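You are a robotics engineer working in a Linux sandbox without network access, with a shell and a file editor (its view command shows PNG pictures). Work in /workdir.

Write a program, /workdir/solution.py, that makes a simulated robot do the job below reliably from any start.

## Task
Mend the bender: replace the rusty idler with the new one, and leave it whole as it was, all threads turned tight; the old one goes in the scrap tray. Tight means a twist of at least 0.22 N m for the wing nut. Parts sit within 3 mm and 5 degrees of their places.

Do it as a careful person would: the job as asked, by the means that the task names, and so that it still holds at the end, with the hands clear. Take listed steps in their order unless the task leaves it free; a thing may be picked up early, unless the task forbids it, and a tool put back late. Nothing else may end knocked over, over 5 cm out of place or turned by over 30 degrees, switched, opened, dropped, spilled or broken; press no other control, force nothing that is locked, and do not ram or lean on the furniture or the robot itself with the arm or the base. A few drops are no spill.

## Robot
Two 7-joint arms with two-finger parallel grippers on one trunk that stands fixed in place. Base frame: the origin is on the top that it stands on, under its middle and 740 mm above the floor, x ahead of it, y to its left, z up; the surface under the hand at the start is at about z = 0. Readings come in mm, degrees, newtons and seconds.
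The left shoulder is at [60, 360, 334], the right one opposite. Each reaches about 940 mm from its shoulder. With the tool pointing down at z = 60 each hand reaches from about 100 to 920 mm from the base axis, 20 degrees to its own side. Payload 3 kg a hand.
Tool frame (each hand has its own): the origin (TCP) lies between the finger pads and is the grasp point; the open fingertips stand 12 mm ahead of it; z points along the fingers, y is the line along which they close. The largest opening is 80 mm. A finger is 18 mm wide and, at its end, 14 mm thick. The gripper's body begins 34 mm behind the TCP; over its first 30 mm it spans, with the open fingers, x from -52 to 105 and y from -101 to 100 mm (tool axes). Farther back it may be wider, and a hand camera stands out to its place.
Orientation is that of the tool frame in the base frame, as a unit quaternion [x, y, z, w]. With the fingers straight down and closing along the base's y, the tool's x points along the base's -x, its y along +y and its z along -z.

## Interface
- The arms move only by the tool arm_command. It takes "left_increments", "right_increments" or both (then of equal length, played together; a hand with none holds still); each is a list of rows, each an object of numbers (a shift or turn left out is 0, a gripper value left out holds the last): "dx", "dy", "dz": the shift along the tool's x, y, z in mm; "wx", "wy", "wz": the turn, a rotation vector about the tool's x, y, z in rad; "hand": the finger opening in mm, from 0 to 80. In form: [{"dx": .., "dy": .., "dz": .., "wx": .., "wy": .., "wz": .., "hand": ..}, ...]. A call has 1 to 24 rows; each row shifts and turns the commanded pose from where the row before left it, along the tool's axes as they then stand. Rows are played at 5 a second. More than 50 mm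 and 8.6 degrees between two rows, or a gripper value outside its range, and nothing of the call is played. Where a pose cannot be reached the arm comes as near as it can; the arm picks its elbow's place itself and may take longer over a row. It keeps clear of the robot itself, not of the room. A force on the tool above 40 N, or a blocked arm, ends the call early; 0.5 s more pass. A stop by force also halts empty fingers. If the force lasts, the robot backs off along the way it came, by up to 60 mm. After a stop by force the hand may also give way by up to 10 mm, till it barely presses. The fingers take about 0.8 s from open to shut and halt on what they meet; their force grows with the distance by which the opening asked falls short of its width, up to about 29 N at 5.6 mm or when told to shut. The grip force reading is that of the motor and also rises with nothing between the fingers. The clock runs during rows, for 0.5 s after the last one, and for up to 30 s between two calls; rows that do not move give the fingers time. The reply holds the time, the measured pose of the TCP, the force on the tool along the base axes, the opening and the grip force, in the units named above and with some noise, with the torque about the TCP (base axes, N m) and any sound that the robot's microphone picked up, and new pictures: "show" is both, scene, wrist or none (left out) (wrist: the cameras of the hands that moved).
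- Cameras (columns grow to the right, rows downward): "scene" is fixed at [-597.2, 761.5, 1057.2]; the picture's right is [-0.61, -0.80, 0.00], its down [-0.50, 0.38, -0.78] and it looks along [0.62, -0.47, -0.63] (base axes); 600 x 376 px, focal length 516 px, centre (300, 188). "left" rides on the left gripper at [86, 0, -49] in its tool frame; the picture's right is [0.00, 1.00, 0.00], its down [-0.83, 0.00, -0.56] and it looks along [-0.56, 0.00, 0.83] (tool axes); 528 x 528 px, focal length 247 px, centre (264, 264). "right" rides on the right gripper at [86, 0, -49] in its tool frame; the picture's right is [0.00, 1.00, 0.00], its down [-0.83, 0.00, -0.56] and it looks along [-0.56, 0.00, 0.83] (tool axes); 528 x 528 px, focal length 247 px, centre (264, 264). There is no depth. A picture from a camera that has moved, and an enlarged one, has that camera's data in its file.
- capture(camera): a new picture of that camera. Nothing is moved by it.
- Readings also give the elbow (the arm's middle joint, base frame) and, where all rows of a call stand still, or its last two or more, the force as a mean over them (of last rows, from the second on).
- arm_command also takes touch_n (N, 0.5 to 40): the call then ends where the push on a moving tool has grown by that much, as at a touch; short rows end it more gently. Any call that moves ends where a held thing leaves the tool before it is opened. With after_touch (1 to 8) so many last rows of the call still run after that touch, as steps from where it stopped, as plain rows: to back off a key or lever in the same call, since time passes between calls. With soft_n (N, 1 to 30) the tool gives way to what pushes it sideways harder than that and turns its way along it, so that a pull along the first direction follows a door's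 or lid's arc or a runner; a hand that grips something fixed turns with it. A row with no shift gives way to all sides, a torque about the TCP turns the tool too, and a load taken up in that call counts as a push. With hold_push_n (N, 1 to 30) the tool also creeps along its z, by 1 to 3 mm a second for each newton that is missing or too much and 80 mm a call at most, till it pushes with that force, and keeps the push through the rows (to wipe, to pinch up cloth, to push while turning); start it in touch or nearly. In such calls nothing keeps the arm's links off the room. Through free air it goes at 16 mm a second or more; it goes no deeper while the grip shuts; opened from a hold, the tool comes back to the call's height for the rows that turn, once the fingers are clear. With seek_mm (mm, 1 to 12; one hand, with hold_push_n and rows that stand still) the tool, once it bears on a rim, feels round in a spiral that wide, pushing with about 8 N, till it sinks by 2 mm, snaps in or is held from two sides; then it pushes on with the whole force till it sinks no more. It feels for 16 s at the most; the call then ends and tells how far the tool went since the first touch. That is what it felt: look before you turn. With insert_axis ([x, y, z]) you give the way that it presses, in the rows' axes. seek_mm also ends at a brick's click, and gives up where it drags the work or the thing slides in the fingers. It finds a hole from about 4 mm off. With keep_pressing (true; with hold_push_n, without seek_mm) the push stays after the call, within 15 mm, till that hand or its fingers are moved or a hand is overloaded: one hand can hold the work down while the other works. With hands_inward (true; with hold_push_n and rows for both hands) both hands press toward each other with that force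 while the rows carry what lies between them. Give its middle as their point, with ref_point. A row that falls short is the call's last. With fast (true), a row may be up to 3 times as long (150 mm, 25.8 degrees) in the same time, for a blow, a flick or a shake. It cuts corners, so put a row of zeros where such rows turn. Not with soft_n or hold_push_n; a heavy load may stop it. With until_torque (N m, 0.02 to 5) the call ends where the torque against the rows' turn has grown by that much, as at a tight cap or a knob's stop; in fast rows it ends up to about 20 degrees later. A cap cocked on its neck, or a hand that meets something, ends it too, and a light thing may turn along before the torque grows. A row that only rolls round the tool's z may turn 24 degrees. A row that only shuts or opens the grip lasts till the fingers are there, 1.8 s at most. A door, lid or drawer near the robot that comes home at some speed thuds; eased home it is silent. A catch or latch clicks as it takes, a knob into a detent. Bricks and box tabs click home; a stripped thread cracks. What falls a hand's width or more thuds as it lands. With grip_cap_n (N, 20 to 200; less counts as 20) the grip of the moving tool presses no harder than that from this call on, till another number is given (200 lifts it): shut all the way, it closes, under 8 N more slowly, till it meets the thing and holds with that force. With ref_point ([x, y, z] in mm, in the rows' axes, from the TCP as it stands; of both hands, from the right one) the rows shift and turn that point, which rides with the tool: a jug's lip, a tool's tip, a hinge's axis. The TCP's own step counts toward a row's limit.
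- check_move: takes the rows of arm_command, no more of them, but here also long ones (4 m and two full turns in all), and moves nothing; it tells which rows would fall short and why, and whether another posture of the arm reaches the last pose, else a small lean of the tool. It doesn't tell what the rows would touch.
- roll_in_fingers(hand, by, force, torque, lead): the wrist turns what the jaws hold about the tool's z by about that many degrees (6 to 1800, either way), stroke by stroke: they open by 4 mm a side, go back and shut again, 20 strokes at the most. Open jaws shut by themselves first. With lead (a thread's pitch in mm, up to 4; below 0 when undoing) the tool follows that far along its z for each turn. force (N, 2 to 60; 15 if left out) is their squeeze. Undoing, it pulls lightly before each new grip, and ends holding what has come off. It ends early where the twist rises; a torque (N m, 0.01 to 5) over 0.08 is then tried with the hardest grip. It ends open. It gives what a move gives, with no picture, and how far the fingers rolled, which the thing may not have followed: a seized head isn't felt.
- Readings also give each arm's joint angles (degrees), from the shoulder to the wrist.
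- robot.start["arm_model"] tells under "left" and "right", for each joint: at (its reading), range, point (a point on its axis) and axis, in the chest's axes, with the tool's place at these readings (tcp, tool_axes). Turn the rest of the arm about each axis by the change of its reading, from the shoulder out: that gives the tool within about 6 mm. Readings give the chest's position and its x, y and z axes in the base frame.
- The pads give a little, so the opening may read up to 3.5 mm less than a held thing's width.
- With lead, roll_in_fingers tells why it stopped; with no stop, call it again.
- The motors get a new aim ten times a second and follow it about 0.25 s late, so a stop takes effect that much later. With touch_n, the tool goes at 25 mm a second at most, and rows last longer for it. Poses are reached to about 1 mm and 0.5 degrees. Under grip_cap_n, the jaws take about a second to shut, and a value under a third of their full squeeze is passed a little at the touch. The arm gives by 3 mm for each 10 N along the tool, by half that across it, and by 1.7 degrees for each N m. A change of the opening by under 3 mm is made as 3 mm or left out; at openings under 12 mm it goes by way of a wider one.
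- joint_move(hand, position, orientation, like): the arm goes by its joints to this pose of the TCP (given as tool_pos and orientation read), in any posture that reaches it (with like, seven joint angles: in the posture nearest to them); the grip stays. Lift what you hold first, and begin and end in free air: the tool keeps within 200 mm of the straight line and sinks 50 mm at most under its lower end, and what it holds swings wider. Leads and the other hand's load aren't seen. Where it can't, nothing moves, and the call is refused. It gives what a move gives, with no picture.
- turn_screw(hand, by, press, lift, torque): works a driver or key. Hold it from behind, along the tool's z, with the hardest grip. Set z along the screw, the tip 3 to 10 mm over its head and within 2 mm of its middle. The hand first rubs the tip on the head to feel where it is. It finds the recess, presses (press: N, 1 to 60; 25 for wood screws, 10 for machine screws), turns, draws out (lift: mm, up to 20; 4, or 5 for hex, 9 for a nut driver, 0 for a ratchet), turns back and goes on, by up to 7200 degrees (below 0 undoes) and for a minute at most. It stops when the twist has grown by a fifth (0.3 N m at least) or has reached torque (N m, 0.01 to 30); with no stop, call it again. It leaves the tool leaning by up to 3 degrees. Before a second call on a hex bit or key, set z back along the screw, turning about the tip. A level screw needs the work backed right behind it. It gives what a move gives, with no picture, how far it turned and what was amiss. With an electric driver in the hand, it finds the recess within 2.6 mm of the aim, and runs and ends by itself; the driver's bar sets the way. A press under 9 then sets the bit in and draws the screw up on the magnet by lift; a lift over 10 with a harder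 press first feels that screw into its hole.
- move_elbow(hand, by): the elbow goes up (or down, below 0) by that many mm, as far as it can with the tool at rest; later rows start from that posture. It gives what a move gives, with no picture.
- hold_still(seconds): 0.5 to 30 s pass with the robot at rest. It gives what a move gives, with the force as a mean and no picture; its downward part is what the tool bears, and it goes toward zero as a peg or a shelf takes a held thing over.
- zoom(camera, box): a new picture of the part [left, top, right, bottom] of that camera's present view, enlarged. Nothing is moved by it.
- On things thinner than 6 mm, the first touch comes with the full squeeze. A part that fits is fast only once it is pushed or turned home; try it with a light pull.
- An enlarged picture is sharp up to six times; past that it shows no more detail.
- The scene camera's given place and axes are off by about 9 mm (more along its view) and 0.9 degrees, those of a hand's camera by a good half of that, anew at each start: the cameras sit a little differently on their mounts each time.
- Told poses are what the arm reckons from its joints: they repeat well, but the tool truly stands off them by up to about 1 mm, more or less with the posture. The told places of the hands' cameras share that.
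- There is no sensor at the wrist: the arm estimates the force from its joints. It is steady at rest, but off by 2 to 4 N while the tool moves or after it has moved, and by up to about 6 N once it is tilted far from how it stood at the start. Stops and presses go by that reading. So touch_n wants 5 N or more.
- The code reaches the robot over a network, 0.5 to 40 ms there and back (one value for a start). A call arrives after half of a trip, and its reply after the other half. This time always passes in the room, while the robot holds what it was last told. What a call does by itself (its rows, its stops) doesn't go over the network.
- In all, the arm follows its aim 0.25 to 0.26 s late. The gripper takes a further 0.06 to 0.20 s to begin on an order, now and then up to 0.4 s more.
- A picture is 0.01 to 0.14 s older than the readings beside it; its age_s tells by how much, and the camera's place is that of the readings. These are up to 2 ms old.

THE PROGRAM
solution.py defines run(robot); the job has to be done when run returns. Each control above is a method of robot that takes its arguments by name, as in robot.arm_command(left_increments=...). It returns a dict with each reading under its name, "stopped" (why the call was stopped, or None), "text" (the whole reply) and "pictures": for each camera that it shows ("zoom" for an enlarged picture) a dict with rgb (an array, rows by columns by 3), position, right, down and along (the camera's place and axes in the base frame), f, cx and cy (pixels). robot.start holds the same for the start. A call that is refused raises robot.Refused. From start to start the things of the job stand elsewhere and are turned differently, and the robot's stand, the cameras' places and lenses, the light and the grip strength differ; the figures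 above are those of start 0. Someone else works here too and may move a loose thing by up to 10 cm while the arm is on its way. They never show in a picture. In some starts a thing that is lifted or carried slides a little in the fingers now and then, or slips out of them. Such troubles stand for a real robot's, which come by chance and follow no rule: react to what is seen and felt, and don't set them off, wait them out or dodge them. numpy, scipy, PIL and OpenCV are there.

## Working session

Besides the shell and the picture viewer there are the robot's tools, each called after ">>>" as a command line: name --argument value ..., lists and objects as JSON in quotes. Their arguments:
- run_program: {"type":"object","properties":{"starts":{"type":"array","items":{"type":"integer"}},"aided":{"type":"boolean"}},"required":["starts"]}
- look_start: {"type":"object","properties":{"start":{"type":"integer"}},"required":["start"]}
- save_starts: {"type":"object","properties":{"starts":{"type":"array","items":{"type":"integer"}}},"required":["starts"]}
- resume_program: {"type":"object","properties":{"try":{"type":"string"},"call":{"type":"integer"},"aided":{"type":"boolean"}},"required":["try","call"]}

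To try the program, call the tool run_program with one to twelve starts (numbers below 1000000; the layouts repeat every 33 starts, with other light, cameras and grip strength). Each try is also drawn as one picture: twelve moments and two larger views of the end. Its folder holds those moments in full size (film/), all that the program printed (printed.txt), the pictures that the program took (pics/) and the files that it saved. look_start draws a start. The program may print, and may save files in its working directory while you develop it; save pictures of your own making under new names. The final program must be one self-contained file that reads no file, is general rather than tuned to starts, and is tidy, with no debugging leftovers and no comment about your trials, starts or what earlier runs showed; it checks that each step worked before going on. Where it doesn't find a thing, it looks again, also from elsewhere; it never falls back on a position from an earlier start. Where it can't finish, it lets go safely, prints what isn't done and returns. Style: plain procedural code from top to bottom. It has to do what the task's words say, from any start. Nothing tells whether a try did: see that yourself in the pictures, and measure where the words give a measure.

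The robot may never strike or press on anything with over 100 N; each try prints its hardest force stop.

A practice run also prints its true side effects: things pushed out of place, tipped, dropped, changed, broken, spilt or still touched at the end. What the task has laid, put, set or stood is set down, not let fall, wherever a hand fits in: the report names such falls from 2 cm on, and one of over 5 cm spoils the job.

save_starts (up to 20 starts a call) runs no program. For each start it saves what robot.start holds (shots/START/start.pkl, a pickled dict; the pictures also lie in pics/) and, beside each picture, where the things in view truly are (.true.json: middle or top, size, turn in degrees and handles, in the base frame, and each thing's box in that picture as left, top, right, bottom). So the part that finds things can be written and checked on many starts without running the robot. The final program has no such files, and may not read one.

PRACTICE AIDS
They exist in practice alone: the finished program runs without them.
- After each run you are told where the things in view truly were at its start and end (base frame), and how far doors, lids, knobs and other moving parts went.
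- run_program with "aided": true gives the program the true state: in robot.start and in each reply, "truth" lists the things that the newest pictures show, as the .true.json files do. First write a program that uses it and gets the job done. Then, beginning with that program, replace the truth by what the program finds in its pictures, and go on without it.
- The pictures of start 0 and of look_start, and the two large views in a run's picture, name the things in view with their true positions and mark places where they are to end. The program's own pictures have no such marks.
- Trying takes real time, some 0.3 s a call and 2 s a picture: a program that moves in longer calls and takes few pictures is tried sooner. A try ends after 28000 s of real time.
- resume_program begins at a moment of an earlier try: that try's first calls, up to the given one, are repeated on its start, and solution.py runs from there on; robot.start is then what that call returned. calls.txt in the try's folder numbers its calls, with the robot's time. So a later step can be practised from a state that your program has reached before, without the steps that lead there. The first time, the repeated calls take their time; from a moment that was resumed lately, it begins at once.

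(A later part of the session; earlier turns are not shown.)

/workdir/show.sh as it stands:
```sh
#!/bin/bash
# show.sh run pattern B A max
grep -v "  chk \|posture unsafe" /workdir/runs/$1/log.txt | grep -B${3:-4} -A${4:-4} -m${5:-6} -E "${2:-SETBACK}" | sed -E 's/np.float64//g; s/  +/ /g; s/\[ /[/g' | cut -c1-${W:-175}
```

>>> run_program --starts '[198,199,200,201,202,205,207,209,214,215,220,226]' --aided true

```text
start 198: the program ran to its end; ended at 2716 s after 2122 calls; force stops 1, the hardest at 40 N; side effects: rr hoop1 was pushed out of place; picture: runs/044_start198/film.png
truly, at the start (base frame, mm): idler middle [106.0, 192.0, 31.0], turned -90.0 degrees; idler middle [232.0, 94.0, 15.0], turned -100.0 degrees; drive roller middle [136.0, 150.0, 59.0], turned -90.0 degrees; top plate middle [122.0, 150.0, 57.0], turned -90.0 degrees; crank middle [175.0, 150.0, 100.0], turned 0.0 degrees; wing nut middle [120.0, 58.0, 65.0], turned -90.0 degrees; shaft cap middle [137.0, 150.0, 102.0], turned -90.0 degrees; scrap tray top [160.0, -170.0, 4.0], turned -90.0 degrees; rolled hoop middle [460.0, -310.0, 10.0], turned -90.0 degrees; rolled hoop middle [440.0, -150.0, 10.0], turned -90.0 degrees; leaflet middle [429.0, 367.0, 133.0], turned -84.0 degrees; scrap tray middle [160.0, -170.0, 15.0], turned -90.0 degrees
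truly, at the end (base frame, mm): idler middle [106.0, 192.0, 31.0], turned -90.0 degrees; idler middle [106.0, 108.0, 31.0], turned 110.0 degrees; drive roller middle [136.0, 150.0, 59.0], turned -105.0 degrees; top plate middle [122.0, 149.0, 57.0], turned -90.0 degrees; crank middle [320.0, 49.0, 30.0], turned -15.0 degrees; wing nut middle [120.0, 242.0, 65.0], turned -23.0 degrees; wing nut middle [120.0, 58.0, 65.0], turned -107.0 degrees; shaft cap middle [285.0, -105.0, 10.0], turned -124.0 degrees; rusty idler middle [161.0, -130.0, 19.0], turned 107.0 degrees; scrap tray top [160.0, -170.0, 4.0], turned -90.0 degrees; leaflet middle [429.0, 367.0, 133.0], turned -84.0 degrees
no way leads to a place for the new idler
the plate slipped out of the fingers
the crank is not where it was
the fingers did not close on the crank
the fingers did not close on the crank
the fingers did not close on the crank
the fingers did not close on the crank
the fingers did not close on the crank
the right hand did not get through: out of reach
the fingers did not close on the crank
the fingers did not close on the crank
the fingers did not close on the crank
the right hand did not get through: out of reach
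the fingers did not close on the crank
Not done: fit the crank

start 199: the program ran to its end; ended at 1621 s after 1202 calls; force stops 0; side effects: none; picture: runs/044_start199/film.png
truly, at the start (base frame, mm): idler middle [106.0, 192.0, 31.0], turned -90.0 degrees; idler middle [177.0, 328.0, 15.0], turned -70.0 degrees; top plate middle [122.0, 150.0, 57.0], turned -90.0 degrees; crank middle [175.0, 150.0, 100.0], turned 0.0 degrees; wing nut middle [120.0, 242.0, 65.0], turned -90.0 degrees; wing nut middle [120.0, 58.0, 65.0], turned -90.0 degrees; shaft cap middle [137.0, 150.0, 102.0], turned -90.0 degrees; rusty idler middle [106.0, 108.0, 31.0], turned -90.0 degrees; rolled hoop middle [460.0, -310.0, 10.0], turned -90.0 degrees; rolled hoop middle [440.0, -150.0, 10.0], turned -90.0 degrees; leaflet middle [441.0, 410.0, 133.0], turned -87.0 degrees
truly, at the end (base frame, mm): idler middle [106.0, 192.0, 31.0], turned -90.0 degrees; idler middle [106.0, 108.0, 31.0], turned 135.0 degrees; drive roller middle [136.0, 150.0, 59.0], turned -91.0 degrees; top plate middle [121.0, 150.0, 57.0], turned -90.0 degrees; crank middle [175.0, 149.0, 101.0], turned -1.0 degrees; wing nut middle [120.0, 242.0, 65.0], turned -39.0 degrees; wing nut middle [120.0, 58.0, 65.0], turned -94.0 degrees; shaft cap middle [137.0, 150.0, 102.0], turned -90.0 degrees; rusty idler middle [160.0, -130.0, 19.0], turned 113.0 degrees; scrap tray top [160.0, -170.0, 4.0], turned -90.0 degrees; leaflet middle [441.0, 410.0, 133.0], turned -87.0 degrees
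no way leads to a place for the new idler
all done

start 200: the program ran to its end; ended at 1485 s after 2511 calls; force stops 0; side effects: none; picture: runs/044_start200/film.png
truly, at the start (base frame, mm): idler middle [156.0, 142.0, 31.0], turned -90.0 degrees; idler middle [218.0, 300.0, 15.0], turned -11.0 degrees; top plate middle [172.0, 100.0, 57.0], turned -90.0 degrees; crank middle [225.0, 100.0, 100.0], turned 0.0 degrees; wing nut middle [170.0, 192.0, 65.0], turned -90.0 degrees; wing nut middle [170.0, 8.0, 65.0], turned -90.0 degrees; shaft cap middle [187.0, 100.0, 102.0], turned -90.0 degrees; rusty idler middle [156.0, 58.0, 31.0], turned -90.0 degrees; leaflet middle [389.0, 169.0, 133.0], turned -90.0 degrees; rolled hoop middle [490.0, -200.0, 10.0], turned -90.0 degrees; rolled hoop middle [510.0, -360.0, 10.0], turned -90.0 degrees; scrap tray middle [210.0, -220.0, 15.0], turned -90.0 degrees
truly, at the end (base frame, mm): idler middle [156.0, 142.0, 31.0], turned -90.0 degrees; idler middle [221.0, 392.0, 15.0], turned -13.0 degrees; drive roller middle [186.0, 100.0, 59.0], turned -91.0 degrees; top plate middle [345.0, -209.0, 10.0], turned -90.0 degrees; crank middle [420.0, -328.0, 30.0], turned 46.0 degrees; wing nut middle [389.0, -451.0, 12.0], turned -137.0 degrees; wing nut middle [194.0, -75.0, 12.0], turned -114.0 degrees; shaft cap middle [254.0, -60.0, 10.0], turned 148.0 degrees; rusty idler middle [225.0, -198.0, 19.0], turned 42.0 degrees; scrap tray top [210.0, -220.0, 4.0], turned -90.0 degrees; leaflet middle [389.0, 169.0, 133.0], turned -90.0 degrees
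the fingers did not close on the new idler
no way leads to a place for the new idler
no way leads to a place for the new idler
no way leads to a place for the new idler
no way leads to a place for the new idler
no way leads to a place for the new idler
no way leads to a place for the new idler
no way leads to a place for the new idler
no way leads to a place for the new idler
no way leads to a place for the new idler
no way leads to a place for the new idler
no way leads to a place for the new idler
no way leads to a place for the new idler
no way leads to a place for the new idler
no way leads to a place for the new idler
no way leads to a place for the new idler
no way leads to a place for the new idler
no way leads to a place for the new idler
no way leads to a place for the new idler
no way leads to a place for the new idler
no way leads to a place for the new idler
no grip reaches the fallen new idler
no way leads to a place for the new idler
no way leads to a place for the new idler
no way leads to a place for the new idler
no way leads to a place for the new idler
no way leads to a place for the new idler
no way leads to a place for the new idler
no way leads to a place for the new idler
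no way leads to a place for the new idler
no way leads to a place for the new idler
no way leads to a place for the new idler
no way leads to a place for the new idler
no way leads to a place for the new idler
Not done: fit the new idler

start 201: the program ran to its end; ended at 1194 s after 1159 calls; force stops 0; side effects: rr nut1 is still touched; picture: runs/044_start201/film.png
truly, at the start (base frame, mm): idler middle [106.0, 192.0, 31.0], turned -90.0 degrees; idler middle [206.0, 415.0, 15.0], turned 90.0 degrees; top plate middle [122.0, 150.0, 57.0], turned -90.0 degrees; crank middle [175.0, 150.0, 100.0], turned 0.0 degrees; wing nut middle [120.0, 242.0, 65.0], turned -90.0 degrees; wing nut middle [120.0, 58.0, 65.0], turned -90.0 degrees; shaft cap middle [137.0, 150.0, 102.0], turned -90.0 degrees; rusty idler middle [106.0, 108.0, 31.0], turned -90.0 degrees; scrap tray top [160.0, -170.0, 4.0], turned -90.0 degrees; rolled hoop middle [460.0, -310.0, 10.0], turned -90.0 degrees; rolled hoop middle [440.0, -150.0, 10.0], turned -90.0 degrees; leaflet middle [422.0, 374.0, 133.0], turned -88.0 degrees; scrap tray middle [160.0, -170.0, 15.0], turned -90.0 degrees
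truly, at the end (base frame, mm): idler middle [106.0, 192.0, 31.0], turned -90.0 degrees; idler middle [106.0, 108.0, 31.0], turned 31.0 degrees; drive roller middle [136.0, 150.0, 59.0], turned -90.0 degrees; top plate middle [121.0, 150.0, 57.0], turned -90.0 degrees; crank middle [479.0, 1.0, 30.0], turned 2.0 degrees; wing nut middle [120.0, 242.0, 65.0], turned -59.0 degrees; wing nut middle [450.0, -119.0, 341.0], turned 100.0 degrees; shaft cap middle [360.0, -77.0, 10.0], turned -128.0 degrees; rusty idler middle [160.0, -129.0, 19.0], turned 117.0 degrees; scrap tray top [160.0, -170.0, 4.0], turned -90.0 degrees; rolled hoop middle [440.0, -150.0, 10.0], turned -90.0 degrees; rolled hoop middle [460.0, -310.0, 10.0], turned -90.0 degrees; scrap tray middle [160.0, -170.0, 15.0], turned -90.0 degrees; leaflet middle [422.0, 374.0, 133.0], turned -88.0 degrees
no way leads to the stud of the near nut
CRASH Refused('row 1 steps farther than a row can; nothing moved')

start 202: the program ran to its end; ended at 1113 s after 652 calls; force stops 0; side effects: none; picture: runs/044_start202/film.png
truly, at the start (base frame, mm): idler middle [156.0, 142.0, 31.0], turned -90.0 degrees; idler middle [324.0, 62.0, 15.0], turned 89.0 degrees; top plate middle [171.0, 100.0, 57.0], turned -90.0 degrees; crank middle [225.0, 100.0, 100.0], turned 0.0 degrees; wing nut middle [170.0, 192.0, 65.0], turned -90.0 degrees; wing nut middle [170.0, 8.0, 65.0], turned -90.0 degrees; shaft cap middle [187.0, 100.0, 102.0], turned -90.0 degrees; rusty idler middle [156.0, 58.0, 31.0], turned -90.0 degrees; leaflet middle [462.0, 358.0, 133.0], turned -88.0 degrees; rolled hoop middle [490.0, -200.0, 10.0], turned -90.0 degrees; rolled hoop middle [510.0, -360.0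, 10.0], turned -90.0 degrees
truly, at the end (base frame, mm): idler middle [156.0, 142.0, 31.0], turned -90.0 degrees; idler middle [156.0, 58.0, 31.0], turned 83.0 degrees; drive roller middle [187.0, 100.0, 59.0], turned -87.0 degrees; top plate middle [172.0, 100.0, 57.0], turned -90.0 degrees; crank middle [226.0, 102.0, 101.0], turned 3.0 degrees; wing nut middle [170.0, 192.0, 65.0], turned 6.0 degrees; wing nut middle [170.0, 8.0, 65.0], turned -93.0 degrees; shaft cap middle [187.0, 100.0, 102.0], turned -90.0 degrees; rusty idler middle [227.0, -204.0, 19.0], turned 46.0 degrees; scrap tray top [210.0, -220.0, 4.0], turned -90.0 degrees; leaflet middle [462.0, 358.0, 133.0], turned -88.0 degrees
all done

start 205: the program ran to its end; ended at 1604 s after 1186 calls; force stops 0; side effects: none; picture: runs/044_start205/film.png
truly, at the start (base frame, mm): idler middle [106.0, 192.0, 31.0], turned -90.0 degrees; idler middle [235.0, 101.0, 15.0], turned 97.0 degrees; top plate middle [122.0, 150.0, 57.0], turned -90.0 degrees; crank middle [175.0, 150.0, 100.0], turned 0.0 degrees; wing nut middle [120.0, 242.0, 65.0], turned -90.0 degrees; wing nut middle [120.0, 58.0, 65.0], turned -90.0 degrees; shaft cap middle [137.0, 150.0, 102.0], turned -90.0 degrees; scrap tray top [160.0, -170.0, 4.0], turned -90.0 degrees; leaflet middle [401.0, 337.0, 133.0], turned -95.0 degrees; rolled hoop middle [460.0, -310.0, 10.0], turned -90.0 degrees; rolled hoop middle [440.0, -150.0, 10.0], turned -90.0 degrees
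truly, at the end (base frame, mm): idler middle [106.0, 192.0, 31.0], turned -90.0 degrees; drive roller middle [136.0, 150.0, 59.0], turned -90.0 degrees; top plate middle [121.0, 150.0, 57.0], turned -90.0 degrees; crank middle [176.0, 150.0, 100.0], turned 0.0 degrees; wing nut middle [120.0, 242.0, 65.0], turned -64.0 degrees; wing nut middle [120.0, 58.0, 65.0], turned -104.0 degrees; shaft cap middle [137.0, 150.0, 102.0], turned -90.0 degrees; rusty idler middle [161.0, -128.0, 19.0], turned 116.0 degrees; scrap tray top [160.0, -170.0, 4.0], turned -90.0 degrees; leaflet middle [401.0, 337.0, 133.0], turned -95.0 degrees
the right hand did not get through: out of reach
the right hand did not get through: out of reach
all done

start 207: the program ran to its end; ended at 462 s after 387 calls; force stops 0; side effects: none; picture: runs/044_start207/film.png
truly, at the start (base frame, mm): idler middle [106.0, 192.0, 31.0], turned -90.0 degrees; top plate middle [122.0, 150.0, 57.0], turned -90.0 degrees; crank middle [175.0, 150.0, 100.0], turned 0.0 degrees; wing nut middle [120.0, 242.0, 65.0], turned -90.0 degrees; wing nut middle [120.0, 58.0, 65.0], turned -90.0 degrees; shaft cap middle [137.0, 150.0, 102.0], turned -90.0 degrees; rusty idler middle [106.0, 108.0, 31.0], turned -90.0 degrees; scrap tray top [160.0, -170.0, 4.0], turned -90.0 degrees; rolled hoop middle [460.0, -310.0, 10.0], turned -90.0 degrees; leaflet middle [403.0, 225.0, 133.0], turned -77.0 degrees; rolled hoop middle [440.0, -150.0, 10.0], turned -90.0 degrees
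truly, at the end (base frame, mm): idler middle [106.0, 192.0, 31.0], turned -90.0 degrees; idler middle [188.0, 414.0, 15.0], turned 78.0 degrees; drive roller middle [136.0, 150.0, 59.0], turned -91.0 degrees; top plate middle [122.0, 150.0, 57.0], turned -90.0 degrees; crank middle [359.0, -211.0, 30.0], turned 91.0 degrees; wing nut middle [120.0, 242.0, 65.0], turned -90.0 degrees; wing nut middle [179.0, -31.0, 12.0], turned 131.0 degrees; shaft cap middle [224.0, 46.0, 10.0], turned -74.0 degrees; rusty idler middle [106.0, 108.0, 31.0], turned -90.0 degrees; scrap tray top [160.0, -170.0, 4.0], turned -90.0 degrees; leaflet middle [403.0, 225.0, 133.0], turned -77.0 degrees
the hand has no room to turn the far nut
the hand has no room to turn the far nut
the hand has no room to turn the far nut
the hand has no room to turn the far nut
the hand has no room to turn the far nut
the hand has no room to turn the far nut
the hand has no room to turn the far nut
the hand has no room to turn the far nut
the hand has no room to turn the far nut
the hand has no room to turn the far nut
Not done: undo the far wing nut

start 209: the program ran to its end; ended at 2374 s after 2167 calls; force stops 0; side effects: none; picture: runs/044_start209/film.png
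truly, at the start (base frame, mm): idler middle [156.0, 142.0, 31.0], turned -90.0 degrees; idler middle [181.0, 350.0, 15.0], turned -37.0 degrees; top plate middle [172.0, 100.0, 57.0], turned -90.0 degrees; crank middle [225.0, 100.0, 100.0], turned 0.0 degrees; wing nut middle [170.0, 192.0, 65.0], turned -90.0 degrees; wing nut middle [170.0, 8.0, 65.0], turned -90.0 degrees; shaft cap middle [187.0, 100.0, 102.0], turned -90.0 degrees; rusty idler middle [156.0, 58.0, 31.0], turned -90.0 degrees; scrap tray top [210.0, -220.0, 4.0], turned -90.0 degrees; leaflet middle [445.0, 361.0, 133.0], turned -88.0 degrees; rolled hoop middle [510.0, -360.0, 10.0], turned -90.0 degrees; rolled hoop middle [490.0, -200.0, 10.0], turned -90.0 degrees
truly, at the end (base frame, mm): idler middle [156.0, 142.0, 31.0], turned -90.0 degrees; idler middle [156.0, 58.0, 31.0], turned -105.0 degrees; drive roller middle [186.0, 100.0, 59.0], turned -90.0 degrees; top plate middle [171.0, 100.0, 57.0], turned -90.0 degrees; crank middle [494.0, -89.0, 30.0], turned 1.0 degrees; wing nut middle [300.0, -75.0, 12.0], turned 96.0 degrees; wing nut middle [420.0, 0.0, 12.0], turned -99.0 degrees; shaft cap middle [361.0, -195.0, 10.0], turned -136.0 degrees; rusty idler middle [224.0, -202.0, 19.0], turned 53.0 degrees; scrap tray top [210.0, -220.0, 4.0], turned -90.0 degrees
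the plate slipped out of the fingers
the far nut is not where it was
no grip reaches the fallen far nut
no grip reaches the fallen far nut
no grip reaches the fallen far nut
the right hand did not get through: stopped in row 22 (left hand): the arm was blocked (arm near the other arm); the commanded pose is now the measured one
the right hand did not get through: out of reach
the fingers did not close on the far nut
the fingers did not close on the far nut
row 1 steps farther than a row can; nothing moved
row 1 steps farther than a row can; nothing moved
row 1 steps farther than a row can; nothing moved
row 1 steps farther than a row can; nothing moved
Not done: tighten the far wing nut
row 1 steps farther than a row can; nothing moved
row 1 steps farther than a row can; nothing moved
row 1 steps farther than a row can; nothing moved
row 1 steps farther than a row can; nothing moved
row 1 steps farther than a row can; nothing moved
row 1 steps farther than a row can; nothing moved
row 1 steps farther than a row can; nothing moved
row 1 steps farther than a row can; nothing moved
row 1 steps farther than a row can; nothing moved
row 1 steps farther than a row can; nothing moved

start 214: the program ran to its end; ended at 1309 s after 956 calls; force stops 1, the hardest at 40 N; side effects: rr nut1 is still touched; picture: runs/044_start214/film.png
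truly, at the start (base frame, mm): idler middle [106.0, 192.0, 31.0], turned -90.0 degrees; top plate middle [122.0, 150.0, 57.0], turned -90.0 degrees; crank middle [175.0, 150.0, 100.0], turned 0.0 degrees; wing nut middle [120.0, 242.0, 65.0], turned -90.0 degrees; wing nut middle [120.0, 58.0, 65.0], turned -90.0 degrees; shaft cap middle [137.0, 150.0, 102.0], turned -90.0 degrees; rusty idler middle [106.0, 108.0, 31.0], turned -90.0 degrees; leaflet middle [385.0, 409.0, 133.0], turned -85.0 degrees; rolled hoop middle [460.0, -310.0, 10.0], turned -90.0 degrees; rolled hoop middle [440.0, -150.0, 10.0], turned -90.0 degrees; scrap tray middle [160.0, -170.0, 15.0], turned -90.0 degrees
truly, at the end (base frame, mm): idler middle [106.0, 192.0, 31.0], turned -90.0 degrees; idler middle [106.0, 108.0, 31.0], turned 17.0 degrees; drive roller middle [136.0, 150.0, 59.0], turned -90.0 degrees; top plate middle [122.0, 149.0, 57.0], turned -91.0 degrees; wing nut middle [120.0, 242.0, 65.0], turned -64.0 degrees; wing nut middle [450.0, -119.0, 339.0], turned 98.0 degrees; shaft cap middle [360.0, -76.0, 10.0], turned -128.0 degrees; rolled hoop middle [440.0, -150.0, 10.0], turned -90.0 degrees; rolled hoop middle [460.0, -310.0, 10.0], turned -90.0 degrees; leaflet middle [385.0, 409.0, 133.0], turned -85.0 degrees; scrap tray middle [160.0, -170.0, 15.0], turned -90.0 degrees
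the fingers did not close on the plate
no way leads to the stud of the near nut
CRASH Refused('row 1 steps farther than a row can; nothing moved')

start 215: the program ran to its end; ended at 1293 s after 768 calls; force stops 0; side effects: none; picture: runs/044_start215/film.png
truly, at the start (base frame, mm): idler middle [156.0, 42.0, 31.0], turned -90.0 degrees; idler middle [102.0, 223.0, 15.0], turned -9.0 degrees; top plate middle [172.0, 0.0, 57.0], turned -90.0 degrees; crank middle [225.0, 0.0, 100.0], turned 0.0 degrees; wing nut middle [170.0, 92.0, 65.0], turned -90.0 degrees; wing nut middle [170.0, -92.0, 65.0], turned -90.0 degrees; shaft cap middle [187.0, 0.0, 102.0], turned -90.0 degrees; rusty idler middle [156.0, -42.0, 31.0], turned -90.0 degrees; leaflet middle [458.0, 242.0, 133.0], turned -105.0 degrees; rolled hoop middle [490.0, -300.0, 10.0], turned -90.0 degrees; rolled hoop middle [510.0, -460.0, 10.0], turned -90.0 degrees
truly, at the end (base frame, mm): idler middle [156.0, 42.0, 31.0], turned -90.0 degrees; idler middle [156.0, -42.0, 31.0], turned -16.0 degrees; drive roller middle [187.0, 0.0, 59.0], turned -90.0 degrees; top plate middle [172.0, -1.0, 57.0], turned -90.0 degrees; crank middle [226.0, 0.0, 100.0], turned 0.0 degrees; wing nut middle [170.0, 92.0, 65.0], turned 20.0 degrees; wing nut middle [170.0, -92.0, 65.0], turned -41.0 degrees; shaft cap middle [188.0, 0.0, 102.0], turned -90.0 degrees; leaflet middle [458.0, 242.0, 133.0], turned -105.0 degrees
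the near nut slipped out of the fingers
all done

start 220: the program ran to its end; ended at 1574 s after 1111 calls; force stops 0; side effects: none; picture: runs/044_start220/film.png
truly, at the start (base frame, mm): idler middle [106.0, 192.0, 31.0], turned -90.0 degrees; idler middle [0.0, 214.0, 15.0], turned -154.0 degrees; top plate middle [122.0, 150.0, 57.0], turned -90.0 degrees; crank middle [175.0, 150.0, 100.0], turned 0.0 degrees; wing nut middle [120.0, 242.0, 65.0], turned -90.0 degrees; wing nut middle [120.0, 58.0, 65.0], turned -90.0 degrees; shaft cap middle [137.0, 150.0, 102.0], turned -90.0 degrees; rusty idler middle [106.0, 108.0, 31.0], turned -90.0 degrees; scrap tray top [160.0, -170.0, 4.0], turned -90.0 degrees; leaflet middle [347.0, 470.0, 133.0], turned -100.0 degrees; rolled hoop middle [460.0, -310.0, 10.0], turned -90.0 degrees; rolled hoop middle [440.0, -150.0, 10.0], turned -90.0 degrees
truly, at the end (base frame, mm): idler middle [106.0, 192.0, 31.0], turned -90.0 degrees; idler middle [106.0, 108.0, 31.0], turned -122.0 degrees; drive roller middle [137.0, 150.0, 59.0], turned -90.0 degrees; top plate middle [122.0, 150.0, 57.0], turned -90.0 degrees; crank middle [176.0, 150.0, 100.0], turned 0.0 degrees; wing nut middle [120.0, 242.0, 65.0], turned -35.0 degrees; wing nut middle [120.0, 58.0, 65.0], turned -104.0 degrees; shaft cap middle [138.0, 150.0, 102.0], turned -90.0 degrees; rusty idler middle [160.0, -129.0, 19.0], turned 117.0 degrees; scrap tray top [160.0, -170.0, 4.0], turned -90.0 degrees; leaflet middle [347.0, 470.0, 133.0], turned -100.0 degrees
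the right hand did not get through: out of reach
all done

start 226: the program did not end by itself; ended at 12 s after 11 calls; force stops 0; side effects: none; picture: runs/044_start226/film.png
truly, at the start (base frame, mm): idler middle [106.0, 192.0, 31.0], turned -90.0 degrees; idler middle [10.0, 149.0, 15.0], turned -163.0 degrees; top plate middle [122.0, 150.0, 57.0], turned -90.0 degrees; crank middle [175.0, 150.0, 100.0], turned 0.0 degrees; wing nut middle [120.0, 242.0, 65.0], turned -90.0 degrees; wing nut middle [120.0, 58.0, 65.0], turned -90.0 degrees; shaft cap middle [137.0, 150.0, 102.0], turned -90.0 degrees; rusty idler middle [106.0, 108.0, 31.0], turned -90.0 degrees; scrap tray top [160.0, -170.0, 4.0], turned -90.0 degrees; rolled hoop middle [460.0, -310.0, 10.0], turned -90.0 degrees; leaflet middle [429.0, 397.0, 133.0], turned -86.0 degrees; rolled hoop middle [440.0, -150.0, 10.0], turned -90.0 degrees; scrap tray middle [160.0, -170.0, 15.0], turned -90.0 degrees
truly, at the end (base frame, mm): idler middle [106.0, 192.0, 31.0], turned -90.0 degrees; idler middle [10.0, 149.0, 15.0], turned -163.0 degrees; drive roller middle [136.0, 150.0, 59.0], turned -90.0 degrees; top plate middle [122.0, 150.0, 57.0], turned -90.0 degrees; crank middle [175.0, 150.0, 100.0], turned 0.0 degrees; wing nut middle [120.0, 242.0, 65.0], turned -90.0 degrees; wing nut middle [120.0, 58.0, 65.0], turned -90.0 degrees; shaft cap middle [137.0, 150.0, 102.0], turned -90.0 degrees; rusty idler middle [106.0, 108.0, 31.0], turned -90.0 degrees; scrap tray top [160.0, -170.0, 4.0], turned -90.0 degrees; leaflet middle [429.0, 397.0, 133.0], turned -86.0 degrees
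```

```bash
cd /workdir; echo 226; cat runs/044_start226/log.txt | tail -5 | cut -c1-200; tail -3 runs/044_start226/calls.txt | cut -c1-200; cat runs/044_start226/printed.txt | tail; echo; echo 201; grep -n "" runs/044_start201/log.txt | grep -A60 "== done 8" | sed -E 's/  +/ /g; s/\[ /[/g' | cut -c1-190 | head -60
```

```text
226
posture unsafe left [  60.6   12.  -106.6  118.    12.6   66.     0. ]
locate leaflet [430.1 395.8   0.    4.4   0.    0. ] 0.86
locate tray [ 160.1 -170.6    0.     0.2    0.     0. ] 0.56
9 11.3 s arm_command
10 12.0 s arm_command
11 12.1 s capture

201
654:== done 8 tighten the far wing nut cpu 0.6 t 1180.0
655: chk [330.2 -149.6 12. 87.5 0. ] row 5, 6, 7, 8, 9, 10, 11, 12, 13, 14, 15, 16, 17 (row 5: joint 5, 6 at its end (
656: chk [330.2 -149.6 12. 87.5 0. ] row 5, 6, 7, 8, 9, 10, 11, 12, 13, 14, 15, 16, 17 (row 5: joint 5, 6 at its end (
657: chk [330.2 -149.6 12. 87.5 0. ] row 3, 4, 5, 6, 7, 8, 9, 10, 11, 12, 13, 14, 15, 16, 17 (row 3: joint 5, 6 at its
658: chk [330.2 -149.6 12. 87.5 0. ] row 6, 7, 8, 9, 10, 11, 12, 13, 14, 15, 16 (row 6: joint 5, 6 at its end (1 is at
659: chk [330.2 -149.6 12. 87.5 0. ] row 4, 5, 6, 7, 8, 9, 10, 11, 12, 13, 14, 15, 16, 17 (row 4: joint 5, 6 at its en
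660: chk [330.2 -149.6 12. 87.5 0. ] row 4, 5, 6, 7, 8, 9, 10, 11, 12, 13, 14, 15, 16, 17, 18, 19, 20 (row 4: joint 5,
661: chk [330.2 -149.6 12. 87.5 0. ] row 3, 4, 5, 6, 7, 8, 9, 10, 11, 12, 13, 14, 15, 16, 17, 18, 19 (row 3: joint 5, 
662: chk [330.2 -149.6 12. 87.5 0. ] row 5, 6, 7, 8, 9, 10, 11, 12, 13, 14, 15, 16, 17, 18 (row 5: joint 5, 6 at its e
663: chk [330.2 -149.6 12. 87.5 0. ] row 1, 2, 3, 4, 5, 6, 7, 8, 9, 10, 11, 12, 13, 14, 15, 16, 17, 18 (row 1: joint 5
664: chk [330.2 -149.6 12. 87.5 0. ] row 1, 2, 3, 4, 5, 6, 7, 8, 9, 10, 11, 12, 13, 14, 15, 16, 17, 18, 19, 20, 21, 22
665: chk [330.2 -149.6 12. 87.5 0. ] row 1, 2, 3, 4, 5, 6, 7, 8, 9, 10, 11, 12, 13, 14, 15, 16, 17, 18, 19, 20 (row 1:
666: chk [330.2 -149.6 12. 87.5 0. ] row 1, 2, 3, 4, 5, 6, 7, 8, 9, 10, 11, 12, 13, 14, 15, 16, 17, 18, 19, 20 (row 1:
667: chk [330.2 -149.6 12. 102.5 0. ] row 5, 6, 7, 8, 9, 10, 11, 12, 13, 14, 15, 16, 17 (row 5: joint 5, 6 at its end (
668: chk [330.2 -149.6 12. 102.5 0. ] row 5, 6, 7, 8, 9, 10, 11, 12, 13, 14, 15, 16, 17, 18 (row 5: joint 5, 6 at its e
669: chk [330.2 -149.6 12. 102.5 0. ] row 3, 4, 5, 6, 7, 8, 9, 10, 11, 12, 13, 14, 15, 16, 17 (row 3: joint 5, 6 at its
670: chk [330.2 -149.6 12. 102.5 0. ] row 6, 7, 8, 9, 10, 11, 12, 13, 14, 15, 16 (row 6: joint 5, 6 at its end (1 is at
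671: chk [330.2 -149.6 12. 102.5 0. ] row 4, 5, 6, 7, 8, 9, 10, 11, 12, 13, 14, 15, 16, 17, 18 (row 4: joint 5, 6 at it
672: chk [330.2 -149.6 12. 102.5 0. ] row 4, 5, 6, 7, 8, 9, 10, 11, 12, 13, 14, 15, 16, 17, 18, 19, 20 (row 4: joint 5,
673: chk [330.2 -149.6 12. 102.5 0. ] row 3, 4, 5, 6, 7, 8, 9, 10, 11, 12, 13, 14, 15, 16, 17, 18, 19 (row 3: joint 5, 
674: chk [330.2 -149.6 12. 102.5 0. ] row 5, 6, 7, 8, 9, 10, 11, 12, 13, 14, 15, 16, 17, 18 (row 5: joint 5, 6 at its e
675: chk [330.2 -149.6 12. 102.5 0. ] row 1, 2, 3, 4, 5, 6, 7, 8, 9, 10, 11, 12, 13, 14, 15, 16, 17, 18 (row 1: joint 5
676: chk [330.2 -149.6 12. 102.5 0. ] row 1, 2, 3, 4, 5, 6, 7, 8, 9, 10, 11, 12, 13, 14, 15, 16, 17, 18, 19, 20, 21, 22
677: chk [330.2 -149.6 12. 102.5 0. ] row 1, 2, 3, 4, 5, 6, 7, 8, 9, 10, 11, 12, 13, 14, 15, 16, 17, 18, 19, 20 (row 1:
678: chk [330.2 -149.6 12. 102.5 0. ] row 1, 2, 3, 4, 5, 6, 7, 8, 9, 10, 11, 12, 13, 14, 15, 16, 17, 18, 19, 20 (row 1:
679: chk [330.2 -149.6 12. 117.5 0. ] row 4, 5, 6, 7, 8, 9, 10, 11, 12, 13, 14, 15, 16, 17, 18 (row 4: joint 5, 6 at it
680: chk [330.2 -149.6 12. 117.5 0. ] row 4, 5, 6, 7, 8, 9, 10, 11, 12, 13, 14, 15, 16, 17, 18 (row 4: joint 5, 6 at it
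681: chk [330.2 -149.6 12. 117.5 0. ] row 3, 4, 5, 6, 7, 8, 9, 10, 11, 12, 13, 14, 15, 16, 17, 18, 19 (row 3: joint 5, 
682: chk [330.2 -149.6 12. 117.5 0. ] row 6, 7, 8, 9, 10, 11, 12, 13, 14, 15, 16, 17, 18, 19 (row 6: joint 5, 6 at its 
683: chk [330.2 -149.6 12. 117.5 0. ] row 4, 5, 6, 7, 8, 9, 10, 11, 12, 13, 14, 15, 16, 17, 18 (row 4: joint 5, 6 at it
684: chk [330.2 -149.6 12. 117.5 0. ] row 3, 4, 5, 6, 7, 8, 9, 10, 11, 12, 13, 14, 15, 16, 17, 18 (row 3: joint 5, 6 at
685: chk [330.2 -149.6 12. 117.5 0. ] row 3, 4, 5, 6, 7, 8, 9, 10, 11, 12, 13, 14, 15, 16, 17, 18, 19, 20 (row 3: joint
686: chk [330.2 -149.6 12. 117.5 0. ] row 5, 6, 7, 8, 9, 10, 11, 12, 13, 14, 15, 16, 17, 18, 19 (row 5: joint 5, 6 at i
687: chk [330.2 -149.6 12. 117.5 0. ] row 1, 2, 3, 4, 5, 6, 7, 8, 9, 10, 11, 12, 13, 14, 15, 16, 17, 18 (row 1: joint 5
688: chk [330.2 -149.6 12. 117.5 0. ] row 1, 2, 3, 4, 5, 6, 7, 8, 9, 10, 11, 12, 13, 14, 15, 16, 17, 18, 19, 20 (row 1:
689: chk [330.2 -149.6 12. 117.5 0. ] row 1, 2, 3, 4, 5, 6, 7, 8, 9, 10, 11, 12, 13, 14, 15, 16, 17, 18, 19, 20, 21 (ro
690: chk [330.2 -149.6 12. 117.5 0. ] row 1, 2, 3, 4, 5, 6, 7, 8, 9, 10, 11, 12, 13, 14, 15, 16, 17, 18, 19, 20, 21 (ro
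691:grip right [330.2 -149.6 12. -62.5 0. ] [52, 12, 0, 0]
692:look near nut [330.2 -149.6 0. 102.5 0. 0. ] [0.3 -0.5 0. -5.3 0. 0. ] 0.60
693:took near nut 1190 [329.7 -149.2 11.4 -67.8 -0.3] F 1.0 -1.2 0.4 Tz -0.01 w 15.6 [18, 32, 29, 136, 134, -21, -25] 
694: lifted 1192 [329.7 -149.2 27. -67.8 -0.3] F 0.6 0.0 -1.1 Tz -0.1 w 15.6 [15, 31, 32, 136, 136, -23, -27] 
695: chk [399.1 124.6 314. 100. 0. ] row 8, 9, 10, 11, 12, 13, 14, 15, 16 (row 8: joint 5, 6 at its end (1 is at the s
696: chk [399.1 124.6 314. 100. 0. ] row 8, 9, 10, 11, 12, 13, 14, 15, 16, 17, 18, 19 (row 8: joint 5, 6 at its end (1
697: chk [399.1 124.6 314. 100. 0. ] row 7, 8, 9, 10, 11, 12, 13, 14, 15, 16, 17, 18 (row 7: joint 5, 6 at its end (1 
698: chk [399.1 124.6 314. 100. 0. ] row 14, 15, 16, 17, 18 (row 14: joint 6, 7 at its end (1 is at the shoulder); sho
699: chk [399.1 124.6 314. 100. 0. ] row 1, 2, 3, 4, 5, 6, 7, 8, 9, 10, 11, 12, 13, 14, 15, 16 (row 1: joint 5, 6 at i
700: chk [399.1 124.6 314. 100. 0. ] row 1, 2, 3, 4, 5, 6, 7, 8, 9, 10, 11, 12, 13, 14, 15, 16, 17, 18, 19 (row 1: joi
701: chk [399.1 124.6 314. 100. 0. ] row 1, 2, 3, 4, 5, 6, 7, 8, 9, 10, 11, 12, 13, 14, 15, 16, 17, 18 (row 1: joint 5
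702: chk [399.1 124.6 314. 100. 0. ] row 1, 2, 3, 4, 5, 6, 7, 8, 9, 10, 11, 12, 13, 14, 15, 16, 17, 18 (row 1: joint 5
703: chk [399.1 124.6 314. 100. 0. ] row 1, 2, 3, 4, 5, 6, 7, 8, 9, 10, 11, 12, 13, 14, 15, 16 (row 1: joint 5, 6 at i
704: chk [399.1 124.6 314. 100. 0. ] row 1, 2, 3, 4, 5, 6, 7, 8, 9, 10, 11, 12, 13, 14, 15, 16, 17, 18, 19 (row 1: joi
705: chk [399.1 124.6 314. 100. 0. ] row 1, 2, 3, 4, 5, 6, 7, 8, 9, 10, 11, 12, 13, 14, 15, 16, 17, 18 (row 1: joint 5
706: chk [399.1 124.6 314. 100. 0. ] row 1, 2, 3, 4, 5, 6, 7, 8, 9, 10, 11, 12, 13, 14, 15, 16, 17, 18 (row 1: joint 5
707:posture 1194 [450.5 -117.3 340. -64.8 -7.2] F 0.7 -0.2 -1.0 Tz -0.23 w 15.6 [18, -14, 29, 136, 135, -24, -26] 
708:untwist 1194 [450.5 -117.3 340. -64.8 -7.2] F 0.7 -0.2 -1.0 Tz -0.23 w 15.6 [18, -14, 29, 136, 135, -24, -26] 
709:posture refused it found no way there; nothing moved
710: chk [119.6 58.3 73. 262.9 0. ] row 1, 2, 3, 4, 5, 6, 7, 8, 9, 10, 11, 12, 13, 14, 15, 16, 17, 18, 19, 20 (row 1:
711: chk [119.6 58.3 73. 262.9 0. ] row 1, 2, 3, 4, 5, 6, 7, 8, 9, 10, 11, 12, 13, 14, 18, 19, 20, 21 (row 1: joint 6
712: chk [119.6 58.3 73. 262.9 0. ] row 1, 2, 3, 4, 5, 6, 7, 8, 9, 10, 11, 12, 13, 14, 15, 16, 18, 19, 20, 21 (row 1:
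713: chk [119.6 58.3 73. 262.9 0. ] row 1, 2, 3, 4, 5, 6, 7, 8, 9, 10, 11, 12, 13, 14, 17, 18, 19, 20 (row 1: joint 6
```

```bash
cd /workdir && ls -la --time-style=full-iso runs/044_start226 runs/044_start226/pics | cut -c24-140; cat runs/044_start226/calls.txt | cut -c1-100; free -m; ls -la --time-style=full-iso runs/044_start198/log.txt runs/044_start202/log.txt; dmesg 2>/dev/null | tail -3
```

```text
ent    4096 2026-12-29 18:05:00.765923886 +0000 .
ent    4096 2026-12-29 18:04:14.849921691 +0000 ..
ent     214 1970-01-01 00:00:00.000000000 +0000 calls.txt
ent    4096 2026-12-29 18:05:00.637923880 +0000 film
ent 1068939 1970-01-01 00:00:00.000000000 +0000 film.png
ent     190 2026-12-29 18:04:39.157922853 +0000 log.txt
ent    4096 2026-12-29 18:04:25.499260534 +0000 pics
ent       0 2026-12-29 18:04:14.453921672 +0000 printed.txt
ent   84013 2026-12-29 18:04:14.099599727 +0000 solution.py
ent    3527 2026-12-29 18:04:25.533922202 +0000 truth.jsonl



t   4096 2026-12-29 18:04:25.499260534 +0000 .
t   4096 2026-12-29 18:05:00.765923886 +0000 ..
t    189 1970-01-01 00:00:00.000000000 +0000 000_left.json
t 446405 1970-01-01 00:00:00.000000000 +0000 000_left.png
t    194 1970-01-01 00:00:00.000000000 +0000 000_right.json
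t 317364 1970-01-01 00:00:00.000000000 +0000 000_right.png
t    196 1970-01-01 00:00:00.000000000 +0000 000_scene.json
t 364718 1970-01-01 00:00:00.000000000 +0000 000_scene.png
t    193 1970-01-01 00:00:00.000000000 +0000 008_right.json
t 363105 1970-01-01 00:00:00.000000000 +0000 008_right.png
t    192 1970-01-01 00:00:00.000000000 +0000 013_right.json
t 362827 1970-01-01 00:00:00.000000000 +0000 013_right.png
1 0.9 s arm_command
2 2.5 s arm_command
3 2.5 s check_move
4 5.1 s arm_command
5 5.1 s check_move
6 7.8 s arm_command
7 7.9 s capture
8 8.0 s check_move
9 11.3 s arm_command
10 12.0 s arm_command
11 12.1 s capture
               total        used        free      shared  buff/cache   available
Mem:            3984         298        3759          13         103        3686
Swap:              0           0           0
-rw-r--r-- 1 agent agent 120829 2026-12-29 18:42:20.719901992 +0000 runs/044_start198/log.txt
-rw-r--r-- 1 agent agent  27199 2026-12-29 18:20:04.001967067 +0000 runs/044_start202/log.txt
```

```bash
cd /workdir && ./show.sh 044_start201 "== done 7" 0 14 1; echo ...;  ./show.sh 044_start201 "== done 8" 8 0 1; echo; ./show.sh 044_start201 "Traceback" 12 24 1; echo 214;  ./show.sh 044_start214 "== done 8" 3 12 1
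```

```text
== done 7 fit the top plate cpu 0.4 t 816.6
untwist 820 [408.5 110.9 326.8 102.3 0. ] F 1.2 -1.2 -0.2 Tz -0.06 w 49.6 [-19, 33, 85, 108, -35, 72, -25] 
untwist 822 [399.4 124. 314.5 100.4 0. ] F 1.4 -1.0 0.5 Tz -0.08 w 49.6 [-15, 33, 82, 108, -35, 70, -22] 
posture 823 [410.6 91.5 358.1 103.1 0. ] F 0.9 -0.5 -1.6 Tz -0.23 w 49.6 [-13, 7, 68, 110, -7, 68, -46] 
posture 826 [399.2 124.7 313.3 100.2 -0.1] F 1.1 -1.6 1.2 Tz -0.15 w 49.6 [52, 8, 3, 110, -1, 62, -45] 
grip right [180.2 -14.4 12. 96.7 32. ] [52, 12, 0, 0]
look far nut [180.2 -14.4 0. 81.7 0. 0. ] [-1.7 0.1 0. -9.8 0. 0. ] 0.79
took far nut 834 [180.2 -14.4 12.2 87. 32. ] F -0.1 0.3 0.3 Tz -0.09 w 16.0 [66, 26, 7, 137, -14, 49, -2] 
 lifted 837 [180.5 -14.2 27.5 87. 31.9] F 0.0 -1.5 -1.6 Tz -0.26 w 16.0 [66, 23, 7, 138, -14, 51, -2] 
elbow 843 [119.7 242.7 94.5 -30.5 32.3] F 0.2 -0.5 1.7 Tz -0.08 w 16.0 [69, 29, 12, 119, 52, 32, 65] 
elbow 844 [119.9 242.4 94.5 -30.5 32.3] F 1.3 -1.3 0.5 Tz -0.08 w 16.0 [56, 31, 26, 120, 42, 28, 71] 
elbow 845 [119.7 242.5 94.6 -30.5 32.3] F 1.3 -1.2 0.6 Tz -0.07 w 16.0 [56, 31, 25, 120, 42, 28, 71] 
elbow 846 [119.8 242.5 94.6 -30.5 32.3] F 1.3 -1.1 0.6 Tz -0.06 w 16.0 [56, 31, 25, 120, 42, 28, 71] 
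elbow 847 [119.8 242.5 94.6 -30.5 32.3] F 1.4 -1.3 0.5 Tz -0.08 w 16.0 [56, 31, 25, 120, 42, 28, 71] 
nut on gap -0.2 852 [119.3 242.5 72.8 -30.8 31.9] F 0.1 -1.3 4.7 Tz 0.09 w 15.8 [56, 34, 25, 119, 42, 26, 70] 
...
 twist 0.11 False
 grasp 81 1165 [119.8 242.6 65.2 -78.7 32.2] F 1.2 -1.5 0.0 Tz 0.21 w 38.4 [48, 43, 46, 123, 64, -18, 88] 
stroke -16 53.1 1166 [120.1 242.5 65.2 -94.5 32.2] F 2.9 -1.0 1.0 Tz 0.11 w 38.4 [50, 47, 48, 121, 66, -31, 100] 
 twist -0.02 False
 grasp 15 1172 [119.2 242.6 65.2 -29.2 31.8] F -0.9 1.5 0.1 Tz 0.0 w 16.0 [53, 36, 28, 119, 37, 24, 71] 
stroke -50 52.9 1176 [120. 243. 65. -79.2 31.8] F 0.0 -1.3 2.6 Tz 0.03 w 16.0 [50, 42, 44, 122, 67, -17, 87] STOP in row 14 (right hand): the torque grew by the amount asked; 
stroke -7 52.9 1178 [120.1 243.2 65.2 -86.5 32. ] F 2.5 3.2 2.1 Tz 0.56 w 16.2 [48, 46, 48, 121, 66, -25, 92] 
 twist 0.46 True
== done 8 tighten the far wing nut cpu 0.6 t 1180.0

stroke -7 52.9 1178 [120.1 243.2 65.2 -86.5 32. ] F 2.5 3.2 2.1 Tz 0.56 w 16.2 [48, 46, 48, 121, 66, -25, 92] 
 twist 0.46 True
== done 8 tighten the far wing nut cpu 0.6 t 1180.0
grip right [330.2 -149.6 12. -62.5 0. ] [52, 12, 0, 0]
look near nut [330.2 -149.6 0. 102.5 0. 0. ] [0.3 -0.5 0. -5.3 0. 0. ] 0.60
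took near nut 1190 [329.7 -149.2 11.4 -67.8 -0.3] F 1.0 -1.2 0.4 Tz -0.01 w 15.6 [18, 32, 29, 136, 134, -21, -25] 
 lifted 1192 [329.7 -149.2 27. -67.8 -0.3] F 0.6 0.0 -1.1 Tz -0.1 w 15.6 [15, 31, 32, 136, 136, -23, -27] 
posture 1194 [450.5 -117.3 340. -64.8 -7.2] F 0.7 -0.2 -1.0 Tz -0.23 w 15.6 [18, -14, 29, 136, 135, -24, -26] 
untwist 1194 [450.5 -117.3 340. -64.8 -7.2] F 0.7 -0.2 -1.0 Tz -0.23 w 15.6 [18, -14, 29, 136, 135, -24, -26] 
posture refused it found no way there; nothing moved
SETBACK no way leads to the stud of the near nut
 1194 [450.5 -117.3 340. -64.8 -7.2] F 0.7 -0.2 -1.0 Tz -0.23 w 15.6 [18, -14, 29, 136, 135, -24, -26] 
Traceback (most recent call last):
 File "solution.py", line 1652, in persist
 step(*names)
 ~~~~^^^^^^^^
 File "solution.py", line 1608, in fit_nut
 start_thread(name)
 ~~~~~~~~~~~~^^^^^^
 File "solution.py", line 1441, in start_thread
 raise Setback(f"no way leads to the stud of the {name}")
<run_path>.Setback: no way leads to the stud of the near nut

During handling of the above exception, another exception occurred:

Traceback (most recent call last):
 File "solution.py", line 1743, in run
 try: run0(robot)
 ~~~~^^^^^^^
 File "solution.py", line 1757, in run0
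 if not persist(step,name): print('Not done:',text);break
 ~~~~~~~^^^^^^^^^^^
 File "solution.py", line 1660, in persist
 free_hands()
 ~~~~~~~~~~^^
 File "solution.py", line 1617, in free_hands
 lift_out()
214
stroke -63 52.9 1291 [119.8 242.9 65.5 -92.1 31.8] F 3.4 1.9 2.1 Tz 0.43 w 16.5 [50, 46, 47, 120, 67, -28, 97] STOP in row 17 (right hand): the torque grew by the amount asked
stroke -2 52.8 1292 [119.9 243.1 65.5 -94.5 32. ] F 5.3 1.0 -0.7 Tz 0.63 w 16.7 [53, 46, 45, 121, 66, -29, 101] 
 twist 0.83 True
== done 8 tighten the far wing nut cpu 0.6 t 1294.3
grip right [329.9 -150. 12. -62.4 0. ] [52, 12, 0, 0]
look near nut [329.9 -150. 0. 102.6 0. 0. ] [-0.1 -2.7 0. -10.3 0. 0. ] 0.59
took near nut 1304 [329.7 -152.7 11.5 -72.6 -0.2] F 0.6 0.3 -0.4 Tz -0.33 w 15.6 [18, 32, 28, 136, 135, -21, -21] 
 lifted 1306 [329.6 -152.5 26.8 -72.6 -0.2] F 2.5 0.7 -0.6 Tz -0.32 w 15.6 [15, 30, 32, 137, 137, -23, -24] 
posture 1309 [450.7 -119.4 339.3 -71.2 -2.7] F 2.2 -0.2 -0.9 Tz -0.57 w 15.6 [18, -14, 29, 137, 134, -23, -21] 
untwist 1309 [450.7 -119.4 339.3 -71.2 -2.7] F 2.2 -0.2 -0.9 Tz -0.57 w 15.6 [18, -14, 29, 137, 134, -23, -21] 
posture refused it found no way there; nothing moved
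SETBACK no way leads to the stud of the near nut
 1309 [450.7 -119.4 339.3 -71.2 -2.7] F 2.2 -0.2 -0.9 Tz -0.57 w 15.6 [18, -14, 29, 137, 134, -23, -21] 
Traceback (most recent call last):
 File "solution.py", line 1652, in persist
 step(*names)
```

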